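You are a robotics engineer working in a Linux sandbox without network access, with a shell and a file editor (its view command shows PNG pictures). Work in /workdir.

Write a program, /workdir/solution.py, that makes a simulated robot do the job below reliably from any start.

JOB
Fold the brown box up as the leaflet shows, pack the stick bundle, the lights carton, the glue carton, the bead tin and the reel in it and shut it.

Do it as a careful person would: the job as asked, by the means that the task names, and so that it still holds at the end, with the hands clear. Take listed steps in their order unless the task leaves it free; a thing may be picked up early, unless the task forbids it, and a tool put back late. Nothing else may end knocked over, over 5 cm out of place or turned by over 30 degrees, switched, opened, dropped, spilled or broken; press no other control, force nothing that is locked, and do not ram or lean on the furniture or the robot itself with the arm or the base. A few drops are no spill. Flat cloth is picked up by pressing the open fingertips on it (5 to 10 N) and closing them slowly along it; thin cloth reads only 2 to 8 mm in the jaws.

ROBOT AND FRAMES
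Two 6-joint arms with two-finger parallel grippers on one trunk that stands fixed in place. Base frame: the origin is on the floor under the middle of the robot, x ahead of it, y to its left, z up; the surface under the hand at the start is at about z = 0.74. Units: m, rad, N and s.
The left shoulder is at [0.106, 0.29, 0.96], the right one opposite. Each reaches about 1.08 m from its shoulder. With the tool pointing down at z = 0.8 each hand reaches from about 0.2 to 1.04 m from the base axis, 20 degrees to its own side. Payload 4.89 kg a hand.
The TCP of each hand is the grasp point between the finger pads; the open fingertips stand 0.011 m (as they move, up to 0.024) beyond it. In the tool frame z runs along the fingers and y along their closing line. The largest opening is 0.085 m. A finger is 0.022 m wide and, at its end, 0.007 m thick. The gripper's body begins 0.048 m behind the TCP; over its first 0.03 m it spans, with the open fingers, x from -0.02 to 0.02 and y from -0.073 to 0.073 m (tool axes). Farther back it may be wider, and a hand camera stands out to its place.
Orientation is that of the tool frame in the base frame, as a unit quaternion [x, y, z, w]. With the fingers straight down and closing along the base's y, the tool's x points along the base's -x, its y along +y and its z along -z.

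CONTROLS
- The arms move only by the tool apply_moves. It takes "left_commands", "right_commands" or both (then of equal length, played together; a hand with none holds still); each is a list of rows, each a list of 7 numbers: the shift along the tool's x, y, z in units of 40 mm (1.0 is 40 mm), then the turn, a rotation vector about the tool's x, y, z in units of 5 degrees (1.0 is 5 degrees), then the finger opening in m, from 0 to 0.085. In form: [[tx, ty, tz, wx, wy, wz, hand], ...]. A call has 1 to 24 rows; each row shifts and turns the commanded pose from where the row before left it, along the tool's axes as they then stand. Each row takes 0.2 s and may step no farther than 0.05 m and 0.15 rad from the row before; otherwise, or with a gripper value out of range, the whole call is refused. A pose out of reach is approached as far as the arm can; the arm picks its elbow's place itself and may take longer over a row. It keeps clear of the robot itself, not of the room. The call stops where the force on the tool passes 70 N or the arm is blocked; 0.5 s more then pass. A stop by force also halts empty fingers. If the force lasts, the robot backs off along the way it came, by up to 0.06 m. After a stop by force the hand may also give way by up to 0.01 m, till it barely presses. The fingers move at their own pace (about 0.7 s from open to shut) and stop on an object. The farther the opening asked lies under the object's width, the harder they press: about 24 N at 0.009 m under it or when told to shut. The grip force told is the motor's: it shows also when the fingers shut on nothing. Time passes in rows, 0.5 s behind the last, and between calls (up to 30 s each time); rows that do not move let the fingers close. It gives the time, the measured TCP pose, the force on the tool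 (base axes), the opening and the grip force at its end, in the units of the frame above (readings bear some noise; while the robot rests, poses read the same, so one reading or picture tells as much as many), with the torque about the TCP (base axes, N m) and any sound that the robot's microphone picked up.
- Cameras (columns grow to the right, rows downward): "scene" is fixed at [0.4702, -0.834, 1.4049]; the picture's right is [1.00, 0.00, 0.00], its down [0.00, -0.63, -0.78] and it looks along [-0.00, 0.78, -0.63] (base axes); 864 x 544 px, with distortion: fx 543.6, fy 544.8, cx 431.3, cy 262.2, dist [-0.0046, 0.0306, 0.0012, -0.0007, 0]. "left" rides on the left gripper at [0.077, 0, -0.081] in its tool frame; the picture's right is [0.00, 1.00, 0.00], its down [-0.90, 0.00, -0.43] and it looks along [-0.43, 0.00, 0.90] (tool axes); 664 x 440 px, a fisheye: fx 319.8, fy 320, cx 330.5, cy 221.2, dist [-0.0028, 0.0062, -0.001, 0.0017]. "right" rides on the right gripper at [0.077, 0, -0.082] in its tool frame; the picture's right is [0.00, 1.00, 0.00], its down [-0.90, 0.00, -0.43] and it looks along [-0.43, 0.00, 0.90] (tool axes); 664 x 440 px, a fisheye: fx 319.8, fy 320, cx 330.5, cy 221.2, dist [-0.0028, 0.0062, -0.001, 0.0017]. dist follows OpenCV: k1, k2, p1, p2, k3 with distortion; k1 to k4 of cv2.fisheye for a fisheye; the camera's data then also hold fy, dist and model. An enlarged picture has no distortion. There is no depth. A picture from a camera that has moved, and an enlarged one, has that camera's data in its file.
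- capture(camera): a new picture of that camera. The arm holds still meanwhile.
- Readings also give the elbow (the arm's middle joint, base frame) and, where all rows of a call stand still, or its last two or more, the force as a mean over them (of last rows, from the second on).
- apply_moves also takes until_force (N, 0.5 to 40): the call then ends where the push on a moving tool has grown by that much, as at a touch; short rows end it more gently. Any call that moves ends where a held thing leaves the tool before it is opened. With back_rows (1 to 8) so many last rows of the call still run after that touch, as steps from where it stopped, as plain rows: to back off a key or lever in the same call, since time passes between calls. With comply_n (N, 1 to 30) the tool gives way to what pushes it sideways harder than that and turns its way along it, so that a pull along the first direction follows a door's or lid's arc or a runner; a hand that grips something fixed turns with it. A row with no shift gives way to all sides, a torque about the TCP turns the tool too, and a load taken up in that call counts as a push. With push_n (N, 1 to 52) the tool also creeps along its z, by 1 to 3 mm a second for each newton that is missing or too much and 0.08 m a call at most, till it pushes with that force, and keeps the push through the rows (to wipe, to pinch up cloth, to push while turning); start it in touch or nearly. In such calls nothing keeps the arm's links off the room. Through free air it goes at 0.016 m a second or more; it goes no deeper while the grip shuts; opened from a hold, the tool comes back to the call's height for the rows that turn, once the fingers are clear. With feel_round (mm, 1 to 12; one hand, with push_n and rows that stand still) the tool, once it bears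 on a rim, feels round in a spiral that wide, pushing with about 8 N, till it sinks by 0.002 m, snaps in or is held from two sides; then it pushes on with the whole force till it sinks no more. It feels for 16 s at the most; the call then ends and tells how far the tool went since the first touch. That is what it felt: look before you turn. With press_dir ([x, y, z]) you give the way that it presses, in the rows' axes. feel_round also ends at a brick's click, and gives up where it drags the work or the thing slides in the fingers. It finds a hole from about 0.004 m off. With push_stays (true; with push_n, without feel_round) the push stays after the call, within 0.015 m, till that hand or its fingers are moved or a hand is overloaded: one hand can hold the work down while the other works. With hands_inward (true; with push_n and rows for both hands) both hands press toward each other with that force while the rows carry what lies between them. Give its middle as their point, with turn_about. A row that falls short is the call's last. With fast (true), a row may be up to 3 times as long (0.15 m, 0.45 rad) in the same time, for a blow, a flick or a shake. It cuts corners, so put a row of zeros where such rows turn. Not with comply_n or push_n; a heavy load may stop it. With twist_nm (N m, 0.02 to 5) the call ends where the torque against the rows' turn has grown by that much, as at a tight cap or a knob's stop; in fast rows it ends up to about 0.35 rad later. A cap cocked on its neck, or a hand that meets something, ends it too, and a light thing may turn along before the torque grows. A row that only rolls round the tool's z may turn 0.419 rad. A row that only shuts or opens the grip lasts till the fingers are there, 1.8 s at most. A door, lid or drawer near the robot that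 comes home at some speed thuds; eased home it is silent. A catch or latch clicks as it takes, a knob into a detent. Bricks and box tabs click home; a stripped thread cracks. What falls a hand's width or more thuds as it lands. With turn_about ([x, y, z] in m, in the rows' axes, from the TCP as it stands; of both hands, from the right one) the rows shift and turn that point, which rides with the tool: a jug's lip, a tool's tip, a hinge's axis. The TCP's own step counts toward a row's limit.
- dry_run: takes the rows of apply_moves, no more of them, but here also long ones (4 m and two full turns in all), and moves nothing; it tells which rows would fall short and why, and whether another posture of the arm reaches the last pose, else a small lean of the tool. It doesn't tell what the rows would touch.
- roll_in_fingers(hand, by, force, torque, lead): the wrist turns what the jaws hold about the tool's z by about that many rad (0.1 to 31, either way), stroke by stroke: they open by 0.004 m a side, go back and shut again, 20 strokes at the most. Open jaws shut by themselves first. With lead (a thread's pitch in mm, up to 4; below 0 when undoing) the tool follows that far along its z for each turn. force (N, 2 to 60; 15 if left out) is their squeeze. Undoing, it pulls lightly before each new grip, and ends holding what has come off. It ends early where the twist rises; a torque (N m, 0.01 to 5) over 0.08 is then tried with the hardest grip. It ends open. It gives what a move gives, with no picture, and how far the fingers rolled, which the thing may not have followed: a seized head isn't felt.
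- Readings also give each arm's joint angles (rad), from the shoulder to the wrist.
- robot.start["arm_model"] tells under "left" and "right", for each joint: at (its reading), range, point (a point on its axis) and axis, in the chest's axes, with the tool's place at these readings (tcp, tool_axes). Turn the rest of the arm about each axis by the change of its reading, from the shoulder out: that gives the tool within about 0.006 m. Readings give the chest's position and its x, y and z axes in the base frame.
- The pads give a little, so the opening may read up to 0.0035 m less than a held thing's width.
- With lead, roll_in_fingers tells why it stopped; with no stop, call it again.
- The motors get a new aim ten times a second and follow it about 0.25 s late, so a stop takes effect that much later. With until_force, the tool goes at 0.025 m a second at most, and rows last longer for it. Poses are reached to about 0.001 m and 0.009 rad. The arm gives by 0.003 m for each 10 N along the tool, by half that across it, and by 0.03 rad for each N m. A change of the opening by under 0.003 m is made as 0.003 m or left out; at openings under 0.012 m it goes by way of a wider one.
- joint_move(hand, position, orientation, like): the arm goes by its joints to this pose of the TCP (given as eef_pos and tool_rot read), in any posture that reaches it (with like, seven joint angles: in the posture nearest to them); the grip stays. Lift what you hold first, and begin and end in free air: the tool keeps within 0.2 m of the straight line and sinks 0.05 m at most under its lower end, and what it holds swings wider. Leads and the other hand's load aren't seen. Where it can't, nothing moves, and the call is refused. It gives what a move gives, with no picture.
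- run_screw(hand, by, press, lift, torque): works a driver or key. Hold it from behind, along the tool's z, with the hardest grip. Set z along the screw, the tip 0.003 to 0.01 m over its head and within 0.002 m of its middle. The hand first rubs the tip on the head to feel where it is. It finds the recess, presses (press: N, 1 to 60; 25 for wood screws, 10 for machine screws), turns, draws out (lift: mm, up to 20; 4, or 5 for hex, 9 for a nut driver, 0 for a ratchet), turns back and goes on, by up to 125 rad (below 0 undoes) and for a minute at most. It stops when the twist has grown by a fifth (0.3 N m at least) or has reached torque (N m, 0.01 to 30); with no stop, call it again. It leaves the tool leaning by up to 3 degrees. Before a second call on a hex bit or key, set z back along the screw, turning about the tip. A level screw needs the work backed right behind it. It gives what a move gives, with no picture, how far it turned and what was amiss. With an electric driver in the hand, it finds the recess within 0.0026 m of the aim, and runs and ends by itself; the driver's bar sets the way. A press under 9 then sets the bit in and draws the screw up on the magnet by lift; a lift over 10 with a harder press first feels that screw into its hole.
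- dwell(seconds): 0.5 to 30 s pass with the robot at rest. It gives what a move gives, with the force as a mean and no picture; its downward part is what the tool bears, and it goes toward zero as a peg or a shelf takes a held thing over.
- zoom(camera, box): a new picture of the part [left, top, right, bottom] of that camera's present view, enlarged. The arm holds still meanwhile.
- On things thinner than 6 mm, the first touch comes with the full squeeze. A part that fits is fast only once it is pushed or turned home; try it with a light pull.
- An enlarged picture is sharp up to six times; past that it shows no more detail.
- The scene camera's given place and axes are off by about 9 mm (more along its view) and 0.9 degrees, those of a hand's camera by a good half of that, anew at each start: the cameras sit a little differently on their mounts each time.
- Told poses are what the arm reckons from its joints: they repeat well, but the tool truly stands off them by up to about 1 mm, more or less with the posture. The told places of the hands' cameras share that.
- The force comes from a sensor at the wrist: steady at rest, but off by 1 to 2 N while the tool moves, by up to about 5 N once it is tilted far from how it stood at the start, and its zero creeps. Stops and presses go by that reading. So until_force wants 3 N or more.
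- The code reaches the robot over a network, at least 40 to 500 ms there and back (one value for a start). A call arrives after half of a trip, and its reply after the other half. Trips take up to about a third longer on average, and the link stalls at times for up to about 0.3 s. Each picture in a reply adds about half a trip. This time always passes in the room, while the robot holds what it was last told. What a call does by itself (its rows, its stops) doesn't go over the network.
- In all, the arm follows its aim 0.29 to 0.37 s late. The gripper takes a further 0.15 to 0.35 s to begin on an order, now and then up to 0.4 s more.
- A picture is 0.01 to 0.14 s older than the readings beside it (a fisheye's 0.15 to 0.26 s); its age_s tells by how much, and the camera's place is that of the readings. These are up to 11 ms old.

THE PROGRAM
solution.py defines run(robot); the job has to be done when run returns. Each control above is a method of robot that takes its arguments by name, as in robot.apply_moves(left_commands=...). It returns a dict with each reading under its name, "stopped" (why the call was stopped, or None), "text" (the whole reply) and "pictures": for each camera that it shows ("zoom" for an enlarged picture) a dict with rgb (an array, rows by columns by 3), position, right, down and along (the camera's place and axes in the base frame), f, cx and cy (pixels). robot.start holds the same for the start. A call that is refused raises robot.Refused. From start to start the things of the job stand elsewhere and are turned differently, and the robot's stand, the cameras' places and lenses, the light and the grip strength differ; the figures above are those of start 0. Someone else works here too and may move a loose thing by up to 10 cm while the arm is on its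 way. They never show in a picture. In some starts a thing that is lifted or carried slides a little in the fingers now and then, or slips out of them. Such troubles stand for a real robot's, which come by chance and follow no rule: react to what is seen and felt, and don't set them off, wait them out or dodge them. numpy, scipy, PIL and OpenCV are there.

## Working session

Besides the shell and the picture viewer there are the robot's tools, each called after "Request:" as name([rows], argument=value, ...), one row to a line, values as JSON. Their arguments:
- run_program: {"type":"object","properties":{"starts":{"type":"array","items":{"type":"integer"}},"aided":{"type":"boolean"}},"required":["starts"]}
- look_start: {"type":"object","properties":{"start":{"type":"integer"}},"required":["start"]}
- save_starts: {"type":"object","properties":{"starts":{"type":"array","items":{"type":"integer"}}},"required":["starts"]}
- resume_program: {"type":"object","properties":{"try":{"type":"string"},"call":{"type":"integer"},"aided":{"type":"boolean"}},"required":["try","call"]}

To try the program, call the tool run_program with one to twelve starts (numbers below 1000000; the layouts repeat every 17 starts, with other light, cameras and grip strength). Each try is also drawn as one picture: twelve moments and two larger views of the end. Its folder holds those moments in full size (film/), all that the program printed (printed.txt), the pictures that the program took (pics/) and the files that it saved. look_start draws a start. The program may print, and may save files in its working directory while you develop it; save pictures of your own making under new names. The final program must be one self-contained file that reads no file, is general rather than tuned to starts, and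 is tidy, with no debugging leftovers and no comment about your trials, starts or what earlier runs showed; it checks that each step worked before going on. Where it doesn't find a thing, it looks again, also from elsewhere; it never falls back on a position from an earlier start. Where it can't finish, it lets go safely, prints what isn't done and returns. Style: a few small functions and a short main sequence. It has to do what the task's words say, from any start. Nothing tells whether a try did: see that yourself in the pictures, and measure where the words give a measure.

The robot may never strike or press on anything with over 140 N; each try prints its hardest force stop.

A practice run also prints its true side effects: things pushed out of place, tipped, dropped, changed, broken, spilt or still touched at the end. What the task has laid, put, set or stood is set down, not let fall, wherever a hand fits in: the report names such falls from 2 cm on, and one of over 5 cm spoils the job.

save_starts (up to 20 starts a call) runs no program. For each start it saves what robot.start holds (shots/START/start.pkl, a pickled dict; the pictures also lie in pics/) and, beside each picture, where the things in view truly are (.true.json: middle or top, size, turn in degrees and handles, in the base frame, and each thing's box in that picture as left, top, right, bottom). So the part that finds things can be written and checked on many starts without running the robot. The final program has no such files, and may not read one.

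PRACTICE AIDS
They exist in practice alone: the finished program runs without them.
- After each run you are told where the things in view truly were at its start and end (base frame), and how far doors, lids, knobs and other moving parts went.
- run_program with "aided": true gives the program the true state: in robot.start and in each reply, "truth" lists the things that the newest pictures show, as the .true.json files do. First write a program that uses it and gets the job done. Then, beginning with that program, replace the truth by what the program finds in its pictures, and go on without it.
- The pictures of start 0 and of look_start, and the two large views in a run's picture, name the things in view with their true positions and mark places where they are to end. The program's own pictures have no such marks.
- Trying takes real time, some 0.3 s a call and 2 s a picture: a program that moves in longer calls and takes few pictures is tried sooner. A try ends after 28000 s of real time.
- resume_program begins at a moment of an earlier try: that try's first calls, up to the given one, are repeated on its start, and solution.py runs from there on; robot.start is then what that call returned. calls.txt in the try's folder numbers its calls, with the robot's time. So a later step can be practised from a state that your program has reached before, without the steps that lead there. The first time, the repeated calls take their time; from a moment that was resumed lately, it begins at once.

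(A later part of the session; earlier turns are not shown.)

Request:
run_program(starts=[230,231,232,233,234,235,236,237,238,239,240,241])

```text
start 230: the program ran to its end; ended at 1225 s after 518 calls; force stops 0; side effects: none; picture: runs/078_start230/film.png
truly, at the start (base frame, m): brown box middle [0.539, -0.273, 0.741], turned 158.0 degrees; stick bundle middle [0.581, 0.115, 0.754], turned -150.0 degrees; brown box inside top [0.538, -0.274, 0.743], turned 158.0 degrees; lights carton middle [0.546, 0.178, 0.754], turned -150.0 degrees; glue carton middle [0.513, 0.235, 0.753], turned -150.0 degrees; bead tin middle [0.516, 0.314, 0.753], turned -150.0 degrees; reel middle [0.443, 0.272, 0.754], turned -150.0 degrees; brown box leaflet middle [0.845, -0.184, 0.873], turned -86.0 degrees; brown box left front ear middle [0.68, -0.207, 0.741], turned to -0.0 degrees (shut 90.0, open 0.0); brown box left side middle [0.638, -0.312, 0.741], turned to -0.0 degrees (shut 90.0, open 0.0); brown box front wall middle [0.58, -0.168, 0.741], turned to -0.0 degrees (shut 90.0, open 0.0); green picking tray middle [0.532, 0.202, 0.745], turned -150.0 degrees; brown box wall top middle [0.591, -0.141, 0.741], turned to -0.0 degrees (shut 90.0, open 0.0); brown box inner wall middle [0.601, -0.115, 0.741], turned to -0.0 degrees (shut 90.0, open 0.0); brown box right front ear middle [0.481, -0.129, 0.741], turned to -0.0 degrees (shut 90.0, open 0.0); brown box left back ear middle [0.597, -0.416, 0.741], turned to 0.0 degrees (shut 90.0, open 0.0)
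truly, at the end (base frame, m): brown box middle [0.577, -0.237, 0.741], turned 159.0 degrees; brown box inside top [0.576, -0.238, 0.743], turned 159.0 degrees; brown box wall top middle [0.607, -0.159, 0.792], turned to 91.7 degrees (shut 90.0, open 0.0); brown box front wall middle [0.608, -0.156, 0.767], turned to 89.4 degrees (shut 90.0, open 0.0); brown box right front ear middle [0.558, -0.14, 0.767], turned to 89.6 degrees (shut 90.0, open 0.0); brown box inner wall middle [0.605, -0.162, 0.767], turned to 87.5 degrees (shut 90.0, open 0.0); brown box lid flap middle [0.604, -0.166, 0.767], turned to 86.0 degrees (shut 90.0, open 0.0); green picking tray middle [0.532, 0.202, 0.745], turned -150.0 degrees; brown box back wall middle [0.546, -0.319, 0.767], turned to 87.6 degrees (shut 90.0, open 0.0); brown box right back ear middle [0.497, -0.296, 0.767], turned to 89.4 degrees (shut 90.0, open 0.0); brown box leaflet middle [0.845, -0.184, 0.873], turned -86.0 degrees; brown box lid middle [0.574, -0.243, 0.79], turned to 93.8 degrees (shut 90.0, open 0.0); brown box right lid wing middle [0.505, -0.214, 0.771], turned to 93.7 degrees (shut 90.0, open 0.0); brown box right side middle [0.501, -0.208, 0.767], turned to 89.5 degrees (shut 90.0, open 0.0); brown box left side middle [0.653, -0.266, 0.767], turned to 89.5 degrees (shut 90.0, open 0.0)
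truly, parts that move: brown box left front ear turns from 90 (shut) to 0 (open) degrees: -0 at the start, -13.5 to 142.9 on the way, 89.6 at the end; brown box left side turns from 90 (shut) to 0 (open) degrees: -0 at the start, -0 to 141.1 on the way, 89.5 at the end; brown box front wall turns from 90 (shut) to 0 (open) degrees: -0 at the start, -0 to 92.5 on the way, 89.4 at the end; brown box wall top turns from 90 (shut) to 0 (open) degrees: -0 at the start, -0 to 95.1 on the way, 91.7 at the end; brown box inner wall turns from 90 (shut) to 0 (open) degrees: -0 at the start, -0 to 122.1 on the way, 87.5 at the end; brown box right front ear turns from 90 (shut) to 0 (open) degrees: -0 at the start, -14.4 to 146.9 on the way, 89.6 at the end; brown box left back ear turns from 90 (shut) to 0 (open) degrees: 0 at the start, -13.5 to 145.8 on the way, 89.4 at the end; brown box lid flap turns from 90 (shut) to 0 (open) degrees: 0 at the start, 0 to 97.2 on the way, 86 at the end

start 231: the program ran to its end; ended at 1274 s after 553 calls; force stops 0; side effects: none; picture: runs/078_start231/film.png
truly, at the start (base frame, m): brown box middle [0.464, -0.13, 0.741], turned 179.0 degrees; stick bundle middle [0.568, 0.344, 0.754], turned -45.0 degrees; brown box inside top [0.464, -0.132, 0.743], turned 179.0 degrees; lights carton middle [0.517, 0.293, 0.754], turned -45.0 degrees; glue carton middle [0.471, 0.246, 0.753], turned -45.0 degrees; bead tin middle [0.394, 0.228, 0.753], turned -45.0 degrees; reel middle [0.454, 0.169, 0.754], turned -45.0 degrees; green picking tray middle [0.498, 0.273, 0.745], turned -45.0 degrees; brown box left side middle [0.571, -0.131, 0.741], turned to -0.0 degrees (shut 90.0, open 0.0); brown box leaflet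 middle [0.779, -0.181, 0.873], turned -104.0 degrees; brown box left front ear middle [0.572, -0.019, 0.741], turned to -0.0 degrees (shut 90.0, open 0.0); brown box left back ear middle [0.57, -0.243, 0.741], turned to 0.0 degrees (shut 90.0, open 0.0); brown box front wall middle [0.465, -0.018, 0.741], turned to -0.0 degrees (shut 90.0, open 0.0); brown box back wall middle [0.463, -0.242, 0.741], turned to -0.0 degrees (shut 90.0, open 0.0); brown box wall top middle [0.465, 0.011, 0.741], turned to -0.0 degrees (shut 90.0, open 0.0); brown box inner wall middle [0.465, 0.04, 0.741], turned to -0.0 degrees (shut 90.0, open 0.0)
truly, at the end (base frame, m): brown box middle [0.475, -0.103, 0.741], turned 180.0 degrees; brown box inside top [0.475, -0.105, 0.743], turned 180.0 degrees; green picking tray middle [0.498, 0.273, 0.745], turned -45.0 degrees; brown box wall top middle [0.475, -0.02, 0.792], turned to 92.1 degrees (shut 90.0, open 0.0); brown box front wall middle [0.475, -0.017, 0.767], turned to 89.5 degrees (shut 90.0, open 0.0); brown box right front ear middle [0.423, -0.02, 0.767], turned to 89.6 degrees (shut 90.0, open 0.0); brown box inner wall middle [0.475, -0.024, 0.767], turned to 87.1 degrees (shut 90.0, open 0.0); brown box lid flap middle [0.475, -0.028, 0.766], turned to 85.4 degrees (shut 90.0, open 0.0); brown box back wall middle [0.475, -0.191, 0.767], turned to 87.7 degrees (shut 90.0, open 0.0); brown box right back ear middle [0.422, -0.187, 0.767], turned to 89.5 degrees (shut 90.0, open 0.0); brown box lid middle [0.475, -0.11, 0.79], turned to 94.4 degrees (shut 90.0, open 0.0); brown box right lid wing middle [0.399, -0.108, 0.77], turned to 93.7 degrees (shut 90.0, open 0.0); brown box right side middle [0.393, -0.103, 0.767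], turned to 89.6 degrees (shut 90.0, open 0.0); brown box left side middle [0.557, -0.104, 0.767], turned to 89.6 degrees (shut 90.0, open 0.0); brown box leaflet middle [0.779, -0.181, 0.873], turned -104.0 degrees
truly, parts that move: brown box left side turns from 90 (shut) to 0 (open) degrees: -0 at the start, -0 to 140.8 on the way, 89.6 at the end; brown box left front ear turns from 90 (shut) to 0 (open) degrees: -0 at the start, -12.8 to 146.4 on the way, 89.6 at the end; brown box left back ear turns from 90 (shut) to 0 (open) degrees: 0 at the start, -12.8 to 147.9 on the way, 89.5 at the end; brown box front wall turns from 90 (shut) to 0 (open) degrees: -0 at the start, -0 to 92.6 on the way, 89.5 at the end; brown box back wall turns from 90 (shut) to 0 (open) degrees: -0 at the start, -0 to 90.5 on the way, 87.7 at the end; brown box wall top turns from 90 (shut) to 0 (open) degrees: -0 at the start, -0 to 94.9 on the way, 92.1 at the end; brown box inner wall turns from 90 (shut) to 0 (open) degrees: -0 at the start, -0 to 121.1 on the way, 87.1 at the end; brown box lid flap turns from 90 (shut) to 0 (open) degrees: 0 at the start, 0 to 97.5 on the way, 85.4 at the end

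start 232: the program ran to its end; ended at 1710 s after 713 calls; force stops 0; side effects: none; picture: runs/078_start232/film.png
truly, at the start (base frame, m): brown box middle [0.834, -0.206, 0.741], turned -151.0 degrees; stick bundle middle [0.489, 0.216, 0.754], turned 39.0 degrees; brown box inside top [0.834, -0.208, 0.743], turned -151.0 degrees; lights carton middle [0.534, 0.16, 0.754], turned 39.0 degrees; glue carton middle [0.575, 0.109, 0.753], turned 39.0 degrees; bead tin middle [0.585, 0.03, 0.753], turned 39.0 degrees; reel middle [0.65, 0.083, 0.754], turned 39.0 degrees; green picking tray middle [0.551, 0.139, 0.745], turned 39.0 degrees; brown box right front ear middle [0.686, -0.159, 0.741], turned to -0.0 degrees (shut 90.0, open 0.0); brown box right side middle [0.74, -0.258, 0.741], turned to -0.0 degrees (shut 90.0, open 0.0); brown box inner wall middle [0.752, -0.058, 0.741], turned to -0.0 degrees (shut 90.0, open 0.0); brown box wall top middle [0.766, -0.082, 0.741], turned to -0.0 degrees (shut 90.0, open 0.0); brown box front wall middle [0.78, -0.108, 0.741], turned to -0.0 degrees (shut 90.0, open 0.0); brown box right back ear middle [0.793, -0.356, 0.741], turned to 0.0 degrees (shut 90.0, open 0.0)
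truly, at the end (base frame, m): brown box middle [0.636, -0.117, 0.741], turned -146.0 degrees; brown box inside top [0.637, -0.118, 0.743], turned -146.0 degrees; green picking tray middle [0.551, 0.139, 0.745], turned 39.0 degrees; brown box wall top middle [0.59, -0.047, 0.792], turned to 91.7 degrees (shut 90.0, open 0.0); brown box front wall middle [0.588, -0.044, 0.767], turned to 89.4 degrees (shut 90.0, open 0.0); brown box inner wall middle [0.592, -0.05, 0.767], turned to 87.5 degrees (shut 90.0, open 0.0); brown box lid flap middle [0.595, -0.054, 0.766], turned to 85.6 degrees (shut 90.0, open 0.0); brown box back wall middle [0.685, -0.19, 0.767], turned to 87.6 degrees (shut 90.0, open 0.0); brown box right back ear middle [0.638, -0.216, 0.767], turned to 89.4 degrees (shut 90.0, open 0.0); brown box lid middle [0.64, -0.123, 0.79], turned to 94.2 degrees (shut 90.0, open 0.0); brown box right lid wing middle [0.575, -0.163, 0.77], turned to 92.0 degrees (shut 90.0, open 0.0); brown box right side middle [0.568, -0.162, 0.767], turned to 89.6 degrees (shut 90.0, open 0.0); brown box left lid wing middle [0.702, -0.078, 0.77], turned to 92.1 degrees (shut 90.0, open 0.0); brown box left side middle [0.704, -0.072, 0.767], turned to 89.6 degrees (shut 90.0, open 0.0)
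truly, parts that move: brown box right front ear turns from 90 (shut) to 0 (open) degrees: -0 at the start, -12.1 to 146.7 on the way, 89.6 at the end; brown box right side turns from 90 (shut) to 0 (open) degrees: -0 at the start, -0 to 140.4 on the way, 89.6 at the end; brown box inner wall turns from 90 (shut) to 0 (open) degrees: -0 at the start, -0 to 119.9 on the way, 87.5 at the end; brown box wall top turns from 90 (shut) to 0 (open) degrees: -0 at the start, -0 to 94.1 on the way, 91.7 at the end; brown box front wall turns from 90 (shut) to 0 (open) degrees: -0 at the start, -0 to 93 on the way, 89.4 at the end; brown box right back ear turns from 90 (shut) to 0 (open) degrees: 0 at the start, -12.1 to 146.2 on the way, 89.4 at the end; brown box lid flap turns from 90 (shut) to 0 (open) degrees: 0 at the start, 0 to 100.2 on the way, 85.6 at the end; brown box lid turns from 90 (shut) to 0 (open) degrees: 0 at the start, -0.1 to 94.2 on the way, 94.2 at the end

start 233: the program ran to its end; ended at 1406 s after 571 calls; force stops 0; side effects: none; picture: runs/078_start233/film.png
truly, at the start (base frame, m): brown box middle [0.393, -0.272, 0.741], turned -159.0 degrees; stick bundle middle [0.462, 0.218, 0.754], turned -24.0 degrees; brown box inside top [0.393, -0.274, 0.743], turned -159.0 degrees; lights carton middle [0.433, 0.152, 0.754], turned -24.0 degrees; glue carton middle [0.406, 0.092, 0.753], turned -24.0 degrees; bead tin middle [0.34, 0.048, 0.753], turned -24.0 degrees; reel middle [0.416, 0.014, 0.754], turned -24.0 degrees; brown box leaflet middle [0.756, -0.168, 0.873], turned -93.0 degrees; brown box left back ear middle [0.532, -0.339, 0.741], turned to 0.0 degrees (shut 90.0, open 0.0); brown box left side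 middle [0.493, -0.235, 0.741], turned to -0.0 degrees (shut 90.0, open 0.0); brown box left lid wing middle [0.561, -0.447, 0.741], turned to 0.0 degrees (shut 90.0, open 0.0); brown box back wall middle [0.432, -0.377, 0.741], turned to -0.0 degrees (shut 90.0, open 0.0); brown box left front ear middle [0.453, -0.129, 0.741], turned to -0.0 degrees (shut 90.0, open 0.0); brown box lid middle [0.47, -0.478, 0.741], turned to 0.0 degrees (shut 90.0, open 0.0); green picking tray middle [0.421, 0.127, 0.745], turned -24.0 degrees; brown box front wall middle [0.353, -0.167, 0.741], turned to -0.0 degrees (shut 90.0, open 0.0)
truly, at the end (base frame, m): brown box middle [0.494, -0.247, 0.741], turned -165.0 degrees; brown box inside top [0.494, -0.249, 0.743], turned -165.0 degrees; green picking tray middle [0.421, 0.127, 0.745], turned -24.0 degrees; brown box wall top middle [0.472, -0.166, 0.792], turned to 91.7 degrees (shut 90.0, open 0.0); brown box front wall middle [0.471, -0.163, 0.767], turned to 89.4 degrees (shut 90.0, open 0.0); brown box inner wall middle [0.473, -0.17, 0.767], turned to 87.5 degrees (shut 90.0, open 0.0); brown box back wall middle [0.516, -0.332, 0.767], turned to 87.7 degrees (shut 90.0, open 0.0); brown box right back ear middle [0.464, -0.341, 0.767], turned to 89.5 degrees (shut 90.0, open 0.0); brown box lid middle [0.495, -0.254, 0.789], turned to 94.4 degrees (shut 90.0, open 0.0); brown box right side middle [0.415, -0.268, 0.767], turned to 89.6 degrees (shut 90.0, open 0.0); brown box right lid wing middle [0.421, -0.271, 0.77], turned to 93.4 degrees (shut 90.0, open 0.0); brown box left lid wing middle [0.568, -0.232, 0.77], turned to 93.9 degrees (shut 90.0, open 0.0); brown box left side middle [0.572, -0.226, 0.767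], turned to 89.6 degrees (shut 90.0, open 0.0); brown box leaflet middle [0.756, -0.168, 0.873], turned -93.0 degrees
truly, parts that move: brown box left back ear turns from 90 (shut) to 0 (open) degrees: 0 at the start, -13.4 to 146.1 on the way, 89.5 at the end; brown box left side turns from 90 (shut) to 0 (open) degrees: -0 at the start, -0 to 141.1 on the way, 89.6 at the end; brown box left lid wing turns from 90 (shut) to 0 (open) degrees: 0 at the start, 0 to 157.8 on the way, 93.9 at the end; brown box back wall turns from 90 (shut) to 0 (open) degrees: -0 at the start, -0 to 90.5 on the way, 87.7 at the end; brown box left front ear turns from 90 (shut) to 0 (open) degrees: -0 at the start, -13.5 to 144.2 on the way, 89.6 at the end; brown box lid turns from 90 (shut) to 0 (open) degrees: 0 at the start, -0.2 to 94.4 on the way, 94.4 at the end; brown box front wall turns from 90 (shut) to 0 (open) degrees: -0 at the start, -0 to 92.5 on the way, 89.4 at the end; brown box lid flap turns from 90 (shut) to 0 (open) degrees: 0 at the start, 0 to 98.2 on the way, 85.3 at the end

start 234: the program ran to its end; ended at 1541 s after 592 calls; force stops 0; side effects: none; picture: runs/078_start234/film.png
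truly, at the start (base frame, m): brown box middle [0.442, -0.114, 0.741], turned 154.0 degrees; stick bundle middle [0.438, 0.361, 0.754], turned -2.0 degrees; brown box inside top [0.441, -0.115, 0.743], turned 154.0 degrees; lights carton middle [0.435, 0.289, 0.754], turned -2.0 degrees; glue carton middle [0.433, 0.223, 0.753], turned -2.0 degrees; bead tin middle [0.389, 0.157, 0.753], turned -2.0 degrees; reel middle [0.473, 0.155, 0.754], turned -2.0 degrees; green picking tray middle [0.434, 0.261, 0.745], turned -2.0 degrees; brown box leaflet middle [0.73, -0.014, 0.873], turned -84.0 degrees; brown box left side middle [0.538, -0.161, 0.741], turned to -0.0 degrees (shut 90.0, open 0.0); brown box left front ear middle [0.588, -0.061, 0.741], turned to -0.0 degrees (shut 90.0, open 0.0); brown box front wall middle [0.492, -0.013, 0.741], turned to -0.0 degrees (shut 90.0, open 0.0); brown box wall top middle [0.505, 0.013, 0.741], turned to -0.0 degrees (shut 90.0, open 0.0); brown box inner wall middle [0.517, 0.038, 0.741], turned to -0.0 degrees (shut 90.0, open 0.0); brown box left back ear middle [0.488, -0.262, 0.741], turned to 0.0 degrees (shut 90.0, open 0.0); brown box back wall middle [0.392, -0.215, 0.741], turned to -0.0 degrees (shut 90.0, open 0.0)
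truly, at the end (base frame, m): brown box middle [0.518, -0.12, 0.741], turned 170.0 degrees; brown box inside top [0.517, -0.122, 0.743], turned 170.0 degrees; green picking tray middle [0.434, 0.261, 0.745], turned -2.0 degrees; brown box wall top middle [0.532, -0.038, 0.792], turned to 92.6 degrees (shut 90.0, open 0.0); brown box leaflet middle [0.73, -0.014, 0.873], turned -84.0 degrees; brown box front wall middle [0.533, -0.035, 0.767], turned to 89.5 degrees (shut 90.0, open 0.0); brown box inner wall middle [0.532, -0.042, 0.767], turned to 86.6 degrees (shut 90.0, open 0.0); brown box lid flap middle [0.531, -0.046, 0.766], turned to 85.6 degrees (shut 90.0, open 0.0); brown box back wall middle [0.502, -0.207, 0.767], turned to 87.7 degrees (shut 90.0, open 0.0); brown box right back ear middle [0.45, -0.193, 0.767], turned to 89.4 degrees (shut 90.0, open 0.0); brown box lid middle [0.516, -0.127, 0.79], turned to 94.2 degrees (shut 90.0, open 0.0); brown box right lid wing middle [0.442, -0.111, 0.77], turned to 93.8 degrees (shut 90.0, open 0.0); brown box right side middle [0.437, -0.106, 0.767], turned to 89.6 degrees (shut 90.0, open 0.0); brown box left side middle [0.598, -0.135, 0.767], turned to 89.6 degrees (shut 90.0, open 0.0)
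truly, parts that move: brown box left side turns from 90 (shut) to 0 (open) degrees: -0 at the start, -0 to 139.8 on the way, 89.6 at the end; brown box left front ear turns from 90 (shut) to 0 (open) degrees: -0 at the start, -10.7 to 146.4 on the way, 89.6 at the end; brown box front wall turns from 90 (shut) to 0 (open) degrees: -0 at the start, -0 to 92.8 on the way, 89.5 at the end; brown box wall top turns from 90 (shut) to 0 (open) degrees: -0 at the start, -0 to 95 on the way, 92.6 at the end; brown box inner wall turns from 90 (shut) to 0 (open) degrees: -0 at the start, -0 to 120.5 on the way, 86.6 at the end; brown box left back ear turns from 90 (shut) to 0 (open) degrees: 0 at the start, -10.7 to 147.7 on the way, 89.4 at the end; brown box back wall turns from 90 (shut) to 0 (open) degrees: -0 at the start, -0.1 to 90.5 on the way, 87.7 at the end; brown box lid flap turns from 90 (shut) to 0 (open) degrees: 0 at the start, 0 to 97 on the way, 85.6 at the end

start 235: the program ran to its end; ended at 1305 s after 517 calls; force stops 0; side effects: none; picture: runs/078_start235/film.png
truly, at the start (base frame, m): brown box middle [0.475, -0.282, 0.741], turned -179.0 degrees; stick bundle middle [0.429, 0.234, 0.754], turned 40.0 degrees; brown box inside top [0.475, -0.283, 0.743], turned -179.0 degrees; lights carton middle [0.475, 0.179, 0.754], turned 40.0 degrees; glue carton middle [0.518, 0.129, 0.753], turned 40.0 degrees; bead tin middle [0.529, 0.05, 0.753], turned 40.0 degrees; reel middle [0.593, 0.104, 0.754], turned 40.0 degrees; brown box leaflet middle [0.854, -0.204, 0.873], turned -100.0 degrees; brown box left side middle [0.582, -0.279, 0.741], turned to -0.0 degrees (shut 90.0, open 0.0); brown box left back ear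 middle [0.584, -0.391, 0.741], turned to 0.0 degrees (shut 90.0, open 0.0); brown box left front ear middle [0.579, -0.167, 0.741], turned to -0.0 degrees (shut 90.0, open 0.0); brown box back wall middle [0.478, -0.394, 0.741], turned to -0.0 degrees (shut 90.0, open 0.0); brown box left lid wing middle [0.577, -0.502, 0.741], turned to 0.0 degrees (shut 90.0, open 0.0); green picking tray middle [0.493, 0.158, 0.745], turned 40.0 degrees; brown box front wall middle [0.472, -0.169, 0.741], turned to -0.0 degrees (shut 90.0, open 0.0); brown box lid middle [0.48, -0.501, 0.741], turned to 0.0 degrees (shut 90.0, open 0.0)
truly, at the end (base frame, m): brown box middle [0.537, -0.249, 0.741], turned 178.0 degrees; brown box inside top [0.537, -0.251, 0.743], turned 178.0 degrees; green picking tray middle [0.493, 0.158, 0.745], turned 40.0 degrees; brown box wall top middle [0.541, -0.166, 0.792], turned to 92.5 degrees (shut 90.0, open 0.0); brown box front wall middle [0.541, -0.163, 0.767], turned to 89.5 degrees (shut 90.0, open 0.0); brown box right front ear middle [0.488, -0.164, 0.767], turned to 89.6 degrees (shut 90.0, open 0.0); brown box inner wall middle [0.54, -0.17, 0.767], turned to 86.7 degrees (shut 90.0, open 0.0); brown box lid flap middle [0.54, -0.174, 0.767], turned to 85.8 degrees (shut 90.0, open 0.0); brown box back wall middle [0.534, -0.337, 0.767], turned to 87.6 degrees (shut 90.0, open 0.0); brown box right back ear middle [0.481, -0.331, 0.767], turned to 89.4 degrees (shut 90.0, open 0.0); brown box lid middle [0.537, -0.257, 0.79], turned to 93.9 degrees (shut 90.0, open 0.0); brown box right lid wing middle [0.461, -0.251, 0.77], turned to 92.9 degrees (shut 90.0, open 0.0); brown box right side middle [0.456, -0.246, 0.767], turned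 to 89.5 degrees (shut 90.0, open 0.0); brown box left side middle [0.619, -0.253, 0.767], turned to 89.5 degrees (shut 90.0, open 0.0); brown box leaflet middle [0.854, -0.204, 0.873], turned -100.0 degrees
truly, parts that move: brown box left side turns from 90 (shut) to 0 (open) degrees: -0 at the start, -0 to 140.9 on the way, 89.5 at the end; brown box left back ear turns from 90 (shut) to 0 (open) degrees: 0 at the start, -13 to 145.2 on the way, 89.4 at the end; brown box left front ear turns from 90 (shut) to 0 (open) degrees: -0 at the start, -13.1 to 146.7 on the way, 89.6 at the end; brown box back wall turns from 90 (shut) to 0 (open) degrees: -0 at the start, -0.1 to 90.5 on the way, 87.6 at the end; brown box left lid wing turns from 90 (shut) to 0 (open) degrees: 0 at the start, 0 to 157.4 on the way, 93.5 at the end; brown box front wall turns from 90 (shut) to 0 (open) degrees: -0 at the start, -0 to 92.4 on the way, 89.5 at the end; brown box lid turns from 90 (shut) to 0 (open) degrees: 0 at the start, -0.1 to 93.9 on the way, 93.9 at the end; brown box lid flap turns from 90 (shut) to 0 (open) degrees: 0 at the start, 0 to 97.7 on the way, 85.8 at the end

start 236: the program ran to its end; ended at 1270 s after 520 calls; force stops 0; side effects: none; picture: runs/078_start236/film.png
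truly, at the start (base frame, m): brown box middle [0.567, -0.274, 0.741], turned -173.0 degrees; stick bundle middle [0.64, 0.289, 0.754], turned 1.0 degrees; brown box inside top [0.568, -0.276, 0.743], turned -173.0 degrees; lights carton middle [0.641, 0.217, 0.754], turned 1.0 degrees; glue carton middle [0.641, 0.151, 0.753], turned 1.0 degrees; bead tin middle [0.6, 0.083, 0.753], turned 1.0 degrees; reel middle [0.684, 0.084, 0.754], turned 1.0 degrees; brown box leaflet middle [0.855, -0.249, 0.873], turned -84.0 degrees; brown box left side middle [0.674, -0.261, 0.741], turned to -0.0 degrees (shut 90.0, open 0.0); green picking tray middle [0.641, 0.189, 0.745], turned 1.0 degrees; brown box left front ear middle [0.659, -0.149, 0.741], turned to -0.0 degrees (shut 90.0, open 0.0); brown box left back ear middle [0.688, -0.372, 0.741], turned to 0.0 degrees (shut 90.0, open 0.0); brown box front wall middle [0.553, -0.163, 0.741], turned to -0.0 degrees (shut 90.0, open 0.0); brown box back wall middle [0.582, -0.386, 0.741], turned to -0.0 degrees (shut 90.0, open 0.0); brown box wall top middle [0.55, -0.134, 0.741], turned to -0.0 degrees (shut 90.0, open 0.0); brown box inner wall middle [0.546, -0.106, 0.741], turned to -0.0 degrees (shut 90.0, open 0.0)
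truly, at the end (base frame, m): brown box middle [0.56, -0.236, 0.741], turned -172.0 degrees; brown box inside top [0.56, -0.237, 0.743], turned -172.0 degrees; brown box wall top middle [0.548, -0.153, 0.792], turned to 92.2 degrees (shut 90.0, open 0.0); brown box front wall middle [0.548, -0.15, 0.767], turned to 89.5 degrees (shut 90.0, open 0.0); brown box right front ear middle [0.496, -0.16, 0.767], turned to 89.6 degrees (shut 90.0, open 0.0); brown box inner wall middle [0.549, -0.157, 0.767], turned to 87.0 degrees (shut 90.0, open 0.0); brown box lid flap middle [0.549, -0.161, 0.766], turned to 85.5 degrees (shut 90.0, open 0.0); green picking tray middle [0.641, 0.189, 0.745], turned 1.0 degrees; brown box back wall middle [0.572, -0.322, 0.767], turned to 87.7 degrees (shut 90.0, open 0.0); brown box right back ear middle [0.519, -0.326, 0.767], turned to 89.5 degrees (shut 90.0, open 0.0); brown box lid middle [0.561, -0.243, 0.79], turned to 94.3 degrees (shut 90.0, open 0.0); brown box right side middle [0.479, -0.247, 0.767], turned to 89.6 degrees (shut 90.0, open 0.0); brown box right lid wing middle [0.485, -0.251, 0.77], turned to 93.2 degrees (shut 90.0, open 0.0); brown box left side middle [0.641, -0.224, 0.767], turned to 89.6 degrees (shut 90.0, open 0.0); brown box leaflet middle [0.855, -0.249, 0.873], turned -84.0 degrees
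truly, parts that move: brown box left side turns from 90 (shut) to 0 (open) degrees: -0 at the start, -0 to 141 on the way, 89.6 at the end; brown box left front ear turns from 90 (shut) to 0 (open) degrees: -0 at the start, -13.4 to 144.8 on the way, 89.6 at the end; brown box left back ear turns from 90 (shut) to 0 (open) degrees: 0 at the start, -13.3 to 146.3 on the way, 89.5 at the end; brown box front wall turns from 90 (shut) to 0 (open) degrees: -0 at the start, -0 to 92.6 on the way, 89.5 at the end; brown box back wall turns from 90 (shut) to 0 (open) degrees: -0 at the start, -0.1 to 90.5 on the way, 87.7 at the end; brown box wall top turns from 90 (shut) to 0 (open) degrees: -0 at the start, -0 to 94.5 on the way, 92.2 at the end; brown box inner wall turns from 90 (shut) to 0 (open) degrees: -0 at the start, -0 to 120.5 on the way, 87 at the end; brown box lid flap turns from 90 (shut) to 0 (open) degrees: 0 at the start, 0 to 98.4 on the way, 85.5 at the end

start 237: the program ran to its end; ended at 1484 s after 597 calls; force stops 1, the hardest at 70 N; side effects: none; picture: runs/078_start237/film.png
truly, at the start (base frame, m): brown box middle [0.402, -0.059, 0.741], turned 160.0 degrees; stick bundle middle [0.598, 0.368, 0.754], turned -7.0 degrees; brown box inside top [0.401, -0.06, 0.743], turned 160.0 degrees; lights carton middle [0.59, 0.296, 0.754], turned -7.0 degrees; glue carton middle [0.582, 0.231, 0.753], turned -7.0 degrees; bead tin middle [0.533, 0.169, 0.753], turned -7.0 degrees; reel middle [0.616, 0.159, 0.754], turned -7.0 degrees; brown box leaflet middle [0.707, -0.134, 0.873], turned -81.0 degrees; brown box left front ear middle [0.541, 0.01, 0.741], turned to -0.0 degrees (shut 90.0, open 0.0); brown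 box left side middle [0.502, -0.096, 0.741], turned to -0.0 degrees (shut 90.0, open 0.0); brown box front wall middle [0.441, 0.047, 0.741], turned to -0.0 degrees (shut 90.0, open 0.0); brown box wall top middle [0.451, 0.074, 0.741], turned to -0.0 degrees (shut 90.0, open 0.0); brown box inner wall middle [0.461, 0.1, 0.741], turned to -0.0 degrees (shut 90.0, open 0.0); brown box left back ear middle [0.463, -0.201, 0.741], turned to 0.0 degrees (shut 90.0, open 0.0); green picking tray middle [0.587, 0.268, 0.745], turned -7.0 degrees; brown box right front ear middle [0.341, 0.084, 0.741], turned to -0.0 degrees (shut 90.0, open 0.0)
truly, at the end (base frame, m): brown box middle [0.491, -0.108, 0.741], turned 176.0 degrees; brown box inside top [0.491, -0.109, 0.743], turned 176.0 degrees; green picking tray middle [0.587, 0.268, 0.745], turned -7.0 degrees; brown box wall top middle [0.497, -0.024, 0.792], turned to 92.1 degrees (shut 90.0, open 0.0); brown box front wall middle [0.497, -0.021, 0.767], turned to 89.5 degrees (shut 90.0, open 0.0); brown box right front ear middle [0.444, -0.021, 0.767], turned to 89.6 degrees (shut 90.0, open 0.0); brown box inner wall middle [0.496, -0.028, 0.767], turned to 87.1 degrees (shut 90.0, open 0.0); brown box lid flap middle [0.496, -0.033, 0.766], turned to 85.6 degrees (shut 90.0, open 0.0); brown box back wall middle [0.484, -0.195, 0.767], turned to 87.6 degrees (shut 90.0, open 0.0); brown box right back ear middle [0.432, -0.187, 0.767], turned to 89.4 degrees (shut 90.0, open 0.0); brown box lid middle [0.49, -0.115, 0.79], turned to 94.1 degrees (shut 90.0, open 0.0); brown box right side middle [0.409, -0.102, 0.767], turned to 89.6 degrees (shut 90.0, open 0.0); brown box right lid wing middle [0.415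, -0.106, 0.77], turned to 92.9 degrees (shut 90.0, open 0.0); brown box left side middle [0.572, -0.113, 0.767], turned to 89.6 degrees (shut 90.0, open 0.0); brown box leaflet middle [0.708, -0.134, 0.873], turned -82.0 degrees
truly, parts that move: brown box left front ear turns from 90 (shut) to 0 (open) degrees: -0 at the start, -12.1 to 147.1 on the way, 89.6 at the end; brown box left side turns from 90 (shut) to 0 (open) degrees: -0 at the start, -0 to 140.4 on the way, 89.6 at the end; brown box front wall turns from 90 (shut) to 0 (open) degrees: -0 at the start, -0 to 92.7 on the way, 89.5 at the end; brown box wall top turns from 90 (shut) to 0 (open) degrees: -0 at the start, -0 to 95.2 on the way, 92.1 at the end; brown box inner wall turns from 90 (shut) to 0 (open) degrees: -0 at the start, -0 to 121.6 on the way, 87.1 at the end; brown box left back ear turns from 90 (shut) to 0 (open) degrees: 0 at the start, -12 to 145.4 on the way, 89.4 at the end; brown box right front ear turns from 90 (shut) to 0 (open) degrees: -0 at the start, -11.5 to 145.9 on the way, 89.6 at the end; brown box lid flap turns from 90 (shut) to 0 (open) degrees: 0 at the start, 0 to 101.2 on the way, 85.6 at the end

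start 238: the program ran to its end; ended at 1478 s after 565 calls; force stops 0; side effects: none; picture: runs/078_start238/film.png
truly, at the start (base frame, m): brown box middle [0.443, -0.121, 0.741], turned 157.0 degrees; stick bundle middle [0.672, 0.264, 0.754], turned -102.0 degrees; brown box inside top [0.443, -0.123, 0.743], turned 157.0 degrees; lights carton middle [0.602, 0.279, 0.754], turned -102.0 degrees; glue carton middle [0.537, 0.292, 0.753], turned -102.0 degrees; bead tin middle [0.48, 0.347, 0.753], turned -102.0 degrees; reel middle [0.463, 0.265, 0.754], turned -102.0 degrees; brown box inner wall middle [0.51, 0.035, 0.741], turned to -0.0 degrees (shut 90.0, open 0.0); brown box wall top middle [0.498, 0.009, 0.741], turned to -0.0 degrees (shut 90.0, open 0.0); brown box left front ear middle [0.586, -0.06, 0.741], turned to -0.0 degrees (shut 90.0, open 0.0); brown box front wall middle [0.487, -0.018, 0.741], turned to -0.0 degrees (shut 90.0, open 0.0); brown box leaflet middle [0.786, -0.112, 0.873], turned -75.0 degrees; brown box left side middle [0.542, -0.163, 0.741], turned to -0.0 degrees (shut 90.0, open 0.0); brown box right front ear middle [0.389, 0.024, 0.741], turned to -0.0 degrees (shut 90.0, open 0.0); green picking tray middle [0.574, 0.285, 0.745], turned -102.0 degrees; brown box right side middle [0.345, -0.08, 0.741], turned to -0.0 degrees (shut 90.0, open 0.0)
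truly, at the end (base frame, m): brown box middle [0.535, -0.079, 0.741], turned 158.0 degrees; brown box inside top [0.534, -0.081, 0.743], turned 158.0 degrees; green picking tray middle [0.574, 0.285, 0.745], turned -102.0 degrees; brown box wall top middle [0.566, -0.001, 0.792], turned to 93.0 degrees (shut 90.0, open 0.0); brown box front wall middle [0.567, 0.002, 0.767], turned to 89.5 degrees (shut 90.0, open 0.0); brown box right front ear middle [0.517, 0.018, 0.767], turned to 89.6 degrees (shut 90.0, open 0.0); brown box inner wall middle [0.564, -0.005, 0.767], turned to 86.2 degrees (shut 90.0, open 0.0); brown box lid flap middle [0.563, -0.009, 0.766], turned to 85.4 degrees (shut 90.0, open 0.0); brown box back wall middle [0.502, -0.16, 0.767], turned to 87.7 degrees (shut 90.0, open 0.0); brown box right back ear middle [0.455, -0.137, 0.767], turned to 89.5 degrees (shut 90.0, open 0.0); brown box lid middle [0.532, -0.086, 0.79], turned to 94.3 degrees (shut 90.0, open 0.0); brown box right lid wing middle [0.463, -0.055, 0.77], turned to 93.0 degrees (shut 90.0, open 0.0); brown box right side middle [0.459, -0.049, 0.767], turned to 89.6 degrees (shut 90.0, open 0.0); brown box left lid wing middle [0.604, -0.111, 0.77], turned to 93.4 degrees (shut 90.0, open 0.0); brown box left side middle [0.611, -0.109, 0.767], turned to 89.6 degrees (shut 90.0, open 0.0); brown box leaflet middle [0.786, -0.112, 0.873], turned -75.0 degrees
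truly, parts that move: brown box inner wall turns from 90 (shut) to 0 (open) degrees: -0 at the start, -0 to 107 on the way, 86.2 at the end; brown box wall top turns from 90 (shut) to 0 (open) degrees: -0 at the start, -0 to 97.3 on the way, 93 at the end; brown box left front ear turns from 90 (shut) to 0 (open) degrees: -0 at the start, -13.3 to 145.2 on the way, 89.6 at the end; brown box front wall turns from 90 (shut) to 0 (open) degrees: -0 at the start, -0 to 92.9 on the way, 89.5 at the end; brown box left side turns from 90 (shut) to 0 (open) degrees: -0 at the start, -0 to 141 on the way, 89.6 at the end; brown box right front ear turns from 90 (shut) to 0 (open) degrees: -0 at the start, -13.3 to 146.6 on the way, 89.6 at the end; brown box right side turns from 90 (shut) to 0 (open) degrees: -0 at the start, -0 to 141 on the way, 89.6 at the end; brown box lid flap turns from 90 (shut) to 0 (open) degrees: 0 at the start, 0 to 97.6 on the way, 85.4 at the end

start 239: the program ran to its end; ended at 1523 s after 558 calls; force stops 0; side effects: none; picture: runs/078_start239/film.png
truly, at the start (base frame, m): brown box middle [0.407, -0.21, 0.741], turned 165.0 degrees; stick bundle middle [0.338, 0.198, 0.754], turned 120.0 degrees; brown box inside top [0.407, -0.212, 0.743], turned 165.0 degrees; lights carton middle [0.401, 0.234, 0.754], turned 120.0 degrees; glue carton middle [0.458, 0.267, 0.753], turned 120.0 degrees; bead tin middle [0.537, 0.264, 0.753], turned 120.0 degrees; reel middle [0.495, 0.337, 0.754], turned 120.0 degrees; brown box leaflet middle [0.726, -0.197, 0.873], turned -94.0 degrees; brown box left front ear middle [0.539, -0.129, 0.741], turned to -0.0 degrees (shut 90.0, open 0.0); brown box left side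 middle [0.511, -0.238, 0.741], turned to -0.0 degrees (shut 90.0, open 0.0); brown box front wall middle [0.436, -0.102, 0.741], turned to -0.0 degrees (shut 90.0, open 0.0); brown box wall top middle [0.443, -0.074, 0.741], turned to -0.0 degrees (shut 90.0, open 0.0); brown box inner wall middle [0.451, -0.046, 0.741], turned to -0.0 degrees (shut 90.0, open 0.0); brown box left back ear middle [0.481, -0.346, 0.741], turned to 0.0 degrees (shut 90.0, open 0.0); green picking tray middle [0.425, 0.248, 0.745], turned 120.0 degrees; brown box right front ear middle [0.333, -0.074, 0.741], turned to -0.0 degrees (shut 90.0, open 0.0)
truly, at the end (base frame, m): brown box middle [0.525, -0.074, 0.741], turned 164.0 degrees; brown box inside top [0.524, -0.075, 0.743], turned 164.0 degrees; brown box wall top middle [0.548, 0.007, 0.792], turned to 91.7 degrees (shut 90.0, open 0.0); green picking tray middle [0.425, 0.248, 0.745], turned 120.0 degrees; brown box front wall middle [0.549, 0.01, 0.767], turned to 89.4 degrees (shut 90.0, open 0.0); brown box inner wall middle [0.547, 0.003, 0.767], turned to 87.5 degrees (shut 90.0, open 0.0); brown box lid flap middle [0.545, -0.001, 0.767], turned to 85.7 degrees (shut 90.0, open 0.0); brown box back wall middle [0.501, -0.158, 0.767], turned to 87.6 degrees (shut 90.0, open 0.0); brown box right back ear middle [0.451, -0.139, 0.767], turned to 89.4 degrees (shut 90.0, open 0.0); brown box lid middle [0.523, -0.08, 0.79], turned to 94.0 degrees (shut 90.0, open 0.0); brown box leaflet middle [0.726, -0.197, 0.873], turned -94.0 degrees; brown box right lid wing middle [0.45, -0.057, 0.77], turned to 92.9 degrees (shut 90.0, open 0.0); brown box right side middle [0.446, -0.051, 0.767], turned to 89.6 degrees (shut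 90.0, open 0.0); brown box left side middle [0.603, -0.096, 0.767], turned to 89.6 degrees (shut 90.0, open 0.0)
truly, parts that move: brown box left front ear turns from 90 (shut) to 0 (open) degrees: -0 at the start, -13.9 to 146.6 on the way, 89.6 at the end; brown box left side turns from 90 (shut) to 0 (open) degrees: -0 at the start, -0 to 141.3 on the way, 89.6 at the end; brown box front wall turns from 90 (shut) to 0 (open) degrees: -0 at the start, -0 to 92.7 on the way, 89.4 at the end; brown box wall top turns from 90 (shut) to 0 (open) degrees: -0 at the start, -0 to 94.8 on the way, 91.7 at the end; brown box inner wall turns from 90 (shut) to 0 (open) degrees: -0 at the start, -0 to 120.6 on the way, 87.5 at the end; brown box left back ear turns from 90 (shut) to 0 (open) degrees: 0 at the start, -13.9 to 147.5 on the way, 89.4 at the end; brown box right front ear turns from 90 (shut) to 0 (open) degrees: -0 at the start, -14.1 to 144.7 on the way, 89.6 at the end; brown box lid flap turns from 90 (shut) to 0 (open) degrees: 0 at the start, 0 to 97.1 on the way, 85.7 at the end

start 240: the program ran to its end; ended at 1300 s after 541 calls; force stops 0; side effects: none; picture: runs/078_start240/film.png
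truly, at the start (base frame, m): brown box middle [0.466, -0.19, 0.741], turned 164.0 degrees; stick bundle middle [0.431, 0.213, 0.754], turned 69.0 degrees; brown box inside top [0.465, -0.191, 0.743], turned 164.0 degrees; lights carton middle [0.498, 0.187, 0.754], turned 69.0 degrees; glue carton middle [0.559, 0.163, 0.753], turned 69.0 degrees; bead tin middle [0.606, 0.1, 0.753], turned 69.0 degrees; reel middle [0.637, 0.178, 0.754], turned 69.0 degrees; brown box leaflet middle [0.776, -0.243, 0.873], turned -98.0 degrees; brown box left side middle [0.569, -0.219, 0.741], turned to -0.0 degrees (shut 90.0, open 0.0); brown box left front ear middle [0.6, -0.111, 0.741], turned to -0.0 degrees (shut 90.0, open 0.0); brown box front wall middle [0.497, -0.082, 0.741], turned to -0.0 degrees (shut 90.0, open 0.0); brown box left back ear middle [0.538, -0.327, 0.741], turned to 0.0 degrees (shut 90.0, open 0.0); brown box wall top middle [0.505, -0.054, 0.741], turned to -0.0 degrees (shut 90.0, open 0.0); brown box inner wall middle [0.513, -0.027, 0.741], turned to -0.0 degrees (shut 90.0, open 0.0); brown box back wall middle [0.435, -0.297, 0.741], turned to -0.0 degrees (shut 90.0, open 0.0); green picking tray middle [0.524, 0.177, 0.745], turned 69.0 degrees
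truly, at the end (base frame, m): brown box middle [0.556, -0.185, 0.741], turned 162.0 degrees; brown box inside top [0.556, -0.186, 0.743], turned 162.0 degrees; green picking tray middle [0.524, 0.177, 0.745], turned 69.0 degrees; brown box wall top middle [0.582, -0.105, 0.792], turned to 92.5 degrees (shut 90.0, open 0.0); brown box front wall middle [0.583, -0.102, 0.767], turned to 89.5 degrees (shut 90.0, open 0.0); brown box inner wall middle [0.58, -0.109, 0.767], turned to 86.7 degrees (shut 90.0, open 0.0); brown box lid flap middle [0.579, -0.113, 0.767], turned to 85.7 degrees (shut 90.0, open 0.0); brown box back wall middle [0.53, -0.268, 0.767], turned to 87.6 degrees (shut 90.0, open 0.0); brown box right back ear middle [0.481, -0.248, 0.767], turned to 89.4 degrees (shut 90.0, open 0.0); brown box lid middle [0.554, -0.191, 0.79], turned to 94.0 degrees (shut 90.0, open 0.0); brown box right lid wing middle [0.483, -0.166, 0.77], turned to 94.3 degrees (shut 90.0, open 0.0); brown box right side middle [0.479, -0.16, 0.767], turned to 89.6 degrees (shut 90.0, open 0.0); brown box left side middle [0.634, -0.209, 0.767], turned to 89.6 degrees (shut 90.0, open 0.0); brown box leaflet middle [0.776, -0.243, 0.873], turned -98.0 degrees
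truly, parts that move: brown box left side turns from 90 (shut) to 0 (open) degrees: -0 at the start, -0 to 141.6 on the way, 89.6 at the end; brown box left front ear turns from 90 (shut) to 0 (open) degrees: -0 at the start, -14.5 to 145.7 on the way, 89.6 at the end; brown box front wall turns from 90 (shut) to 0 (open) degrees: -0 at the start, -0 to 92.6 on the way, 89.5 at the end; brown box left back ear turns from 90 (shut) to 0 (open) degrees: 0 at the start, -14.4 to 146 on the way, 89.4 at the end; brown box wall top turns from 90 (shut) to 0 (open) degrees: -0 at the start, -0 to 95 on the way, 92.5 at the end; brown box inner wall turns from 90 (shut) to 0 (open) degrees: -0 at the start, -0 to 120.1 on the way, 86.7 at the end; brown box back wall turns from 90 (shut) to 0 (open) degrees: -0 at the start, -0.1 to 90.5 on the way, 87.6 at the end; brown box lid flap turns from 90 (shut) to 0 (open) degrees: 0 at the start, 0 to 96.9 on the way, 85.7 at the end

start 241: the program ran to its end; ended at 1508 s after 598 calls; force stops 0; side effects: none; picture: runs/078_start241/film.png
truly, at the start (base frame, m): brown box middle [0.384, -0.048, 0.741], turned -150.0 degrees; stick bundle middle [0.342, 0.316, 0.754], turned 65.0 degrees; brown box inside top [0.385, -0.05, 0.743], turned -150.0 degrees; lights carton middle [0.407, 0.285, 0.754], turned 65.0 degrees; glue carton middle [0.467, 0.256, 0.753], turned 65.0 degrees; bead tin middle [0.509, 0.19, 0.753], turned 65.0 degrees; reel middle [0.545, 0.265, 0.754], turned 65.0 degrees; brown box leaflet middle [0.752, -0.021, 0.873], turned -94.0 degrees; brown box left back ear middle [0.533, -0.092, 0.741], turned to 0.0 degrees (shut 90.0, open 0.0); brown box left side middle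 [0.477, 0.005, 0.741], turned to -0.0 degrees (shut 90.0, open 0.0); brown box back wall middle [0.44, -0.146, 0.741], turned to -0.0 degrees (shut 90.0, open 0.0); brown box left lid wing middle [0.579, -0.193, 0.741], turned to 0.0 degrees (shut 90.0, open 0.0); brown box left front ear middle [0.421, 0.103, 0.741], turned to -0.0 degrees (shut 90.0, open 0.0); brown box lid middle [0.493, -0.238, 0.741], turned to 0.0 degrees (shut 90.0, open 0.0); brown box front wall middle [0.328, 0.049, 0.741], turned to -0.0 degrees (shut 90.0, open 0.0); brown box wall top middle [0.314, 0.074, 0.741], turned to -0.0 degrees (shut 90.0, open 0.0)
truly, at the end (base frame, m): brown box middle [0.446, -0.16, 0.741], turned -149.0 degrees; brown box inside top [0.446, -0.162, 0.743], turned -149.0 degrees; brown box wall top middle [0.403, -0.089, 0.792], turned to 91.7 degrees (shut 90.0, open 0.0); brown box front wall middle [0.401, -0.086, 0.767], turned to 89.4 degrees (shut 90.0, open 0.0); brown box inner wall middle [0.405, -0.092, 0.767], turned to 87.5 degrees (shut 90.0, open 0.0); brown box lid flap middle [0.407, -0.096, 0.767], turned to 85.7 degrees (shut 90.0, open 0.0); brown box back wall middle [0.491, -0.235, 0.767], turned to 87.6 degrees (shut 90.0, open 0.0); brown box right back ear middle [0.443, -0.259, 0.767], turned to 89.4 degrees (shut 90.0, open 0.0); green picking tray middle [0.433, 0.273, 0.745], turned 65.0 degrees; brown box lid middle [0.449, -0.166, 0.79], turned to 94.0 degrees (shut 90.0, open 0.0); brown box right lid wing middle [0.383, -0.203, 0.77], turned to 93.6 degrees (shut 90.0, open 0.0); brown box right side middle [0.376, -0.202, 0.767], turned to 89.6 degrees (shut 90.0, open 0.0); brown box left side middle [0.516, -0.118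, 0.767], turned to 89.6 degrees (shut 90.0, open 0.0)
truly, parts that move: brown box left back ear turns from 90 (shut) to 0 (open) degrees: 0 at the start, -13 to 145.5 on the way, 89.4 at the end; brown box left side turns from 90 (shut) to 0 (open) degrees: -0 at the start, -0 to 140.9 on the way, 89.6 at the end; brown box back wall turns from 90 (shut) to 0 (open) degrees: -0 at the start, -0.2 to 90.5 on the way, 87.6 at the end; brown box left lid wing turns from 90 (shut) to 0 (open) degrees: 0 at the start, 0 to 156.1 on the way, 93 at the end; brown box left front ear turns from 90 (shut) to 0 (open) degrees: -0 at the start, -13.1 to 145.4 on the way, 89.6 at the end; brown box lid turns from 90 (shut) to 0 (open) degrees: 0 at the start, -0.2 to 94 on the way, 94 at the end; brown box front wall turns from 90 (shut) to 0 (open) degrees: -0 at the start, -0 to 92.1 on the way, 89.4 at the end; brown box wall top turns from 90 (shut) to 0 (open) degrees: -0 at the start, -0 to 94.8 on the way, 91.7 at the end
```

```bash
cd /workdir && cp solution.py dev/final_078.py && cat > dev/preshut.py <<'EOF'
import cv2,glob,sys,numpy as np
ims=[]
for d in sorted(glob.glob(f'/workdir/runs/{sys.argv[1]}*')):
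    P=sorted(glob.glob(d+'/pics/*.png'),key=lambda p:int(p.split('/')[-1].split('_')[0]))
    a,b=cv2.imread(P[-5]),cv2.imread(P[-1])
    ims.append(cv2.putText(np.hstack([a[20:270,170:420],b[20:270,380:630]]),d[-3:],(5,20),0,0.7,(0,0,255),2))
    print(d[-3:],repr(open(d+'/printed.txt').read()),end='; ')
ims+=[ims[0]*0]*(-len(ims)%3)
cv2.imwrite('/tmp/a.png',np.vstack([np.hstack(ims[i:i+3]) for i in range(0,len(ims),3)]))
EOF
python3 dev/preshut.py 078; grep -v -E "s (apply_moves|dwell|capture)$" runs/078_start237/calls.txt | head
```

```text
230 ''; 231 ''; 232 ''; 233 ''; 234 ''; 235 ''; 236 ''; 237 ''; 238 ''; 239 ''; 240 ''; 241 ''; 
```

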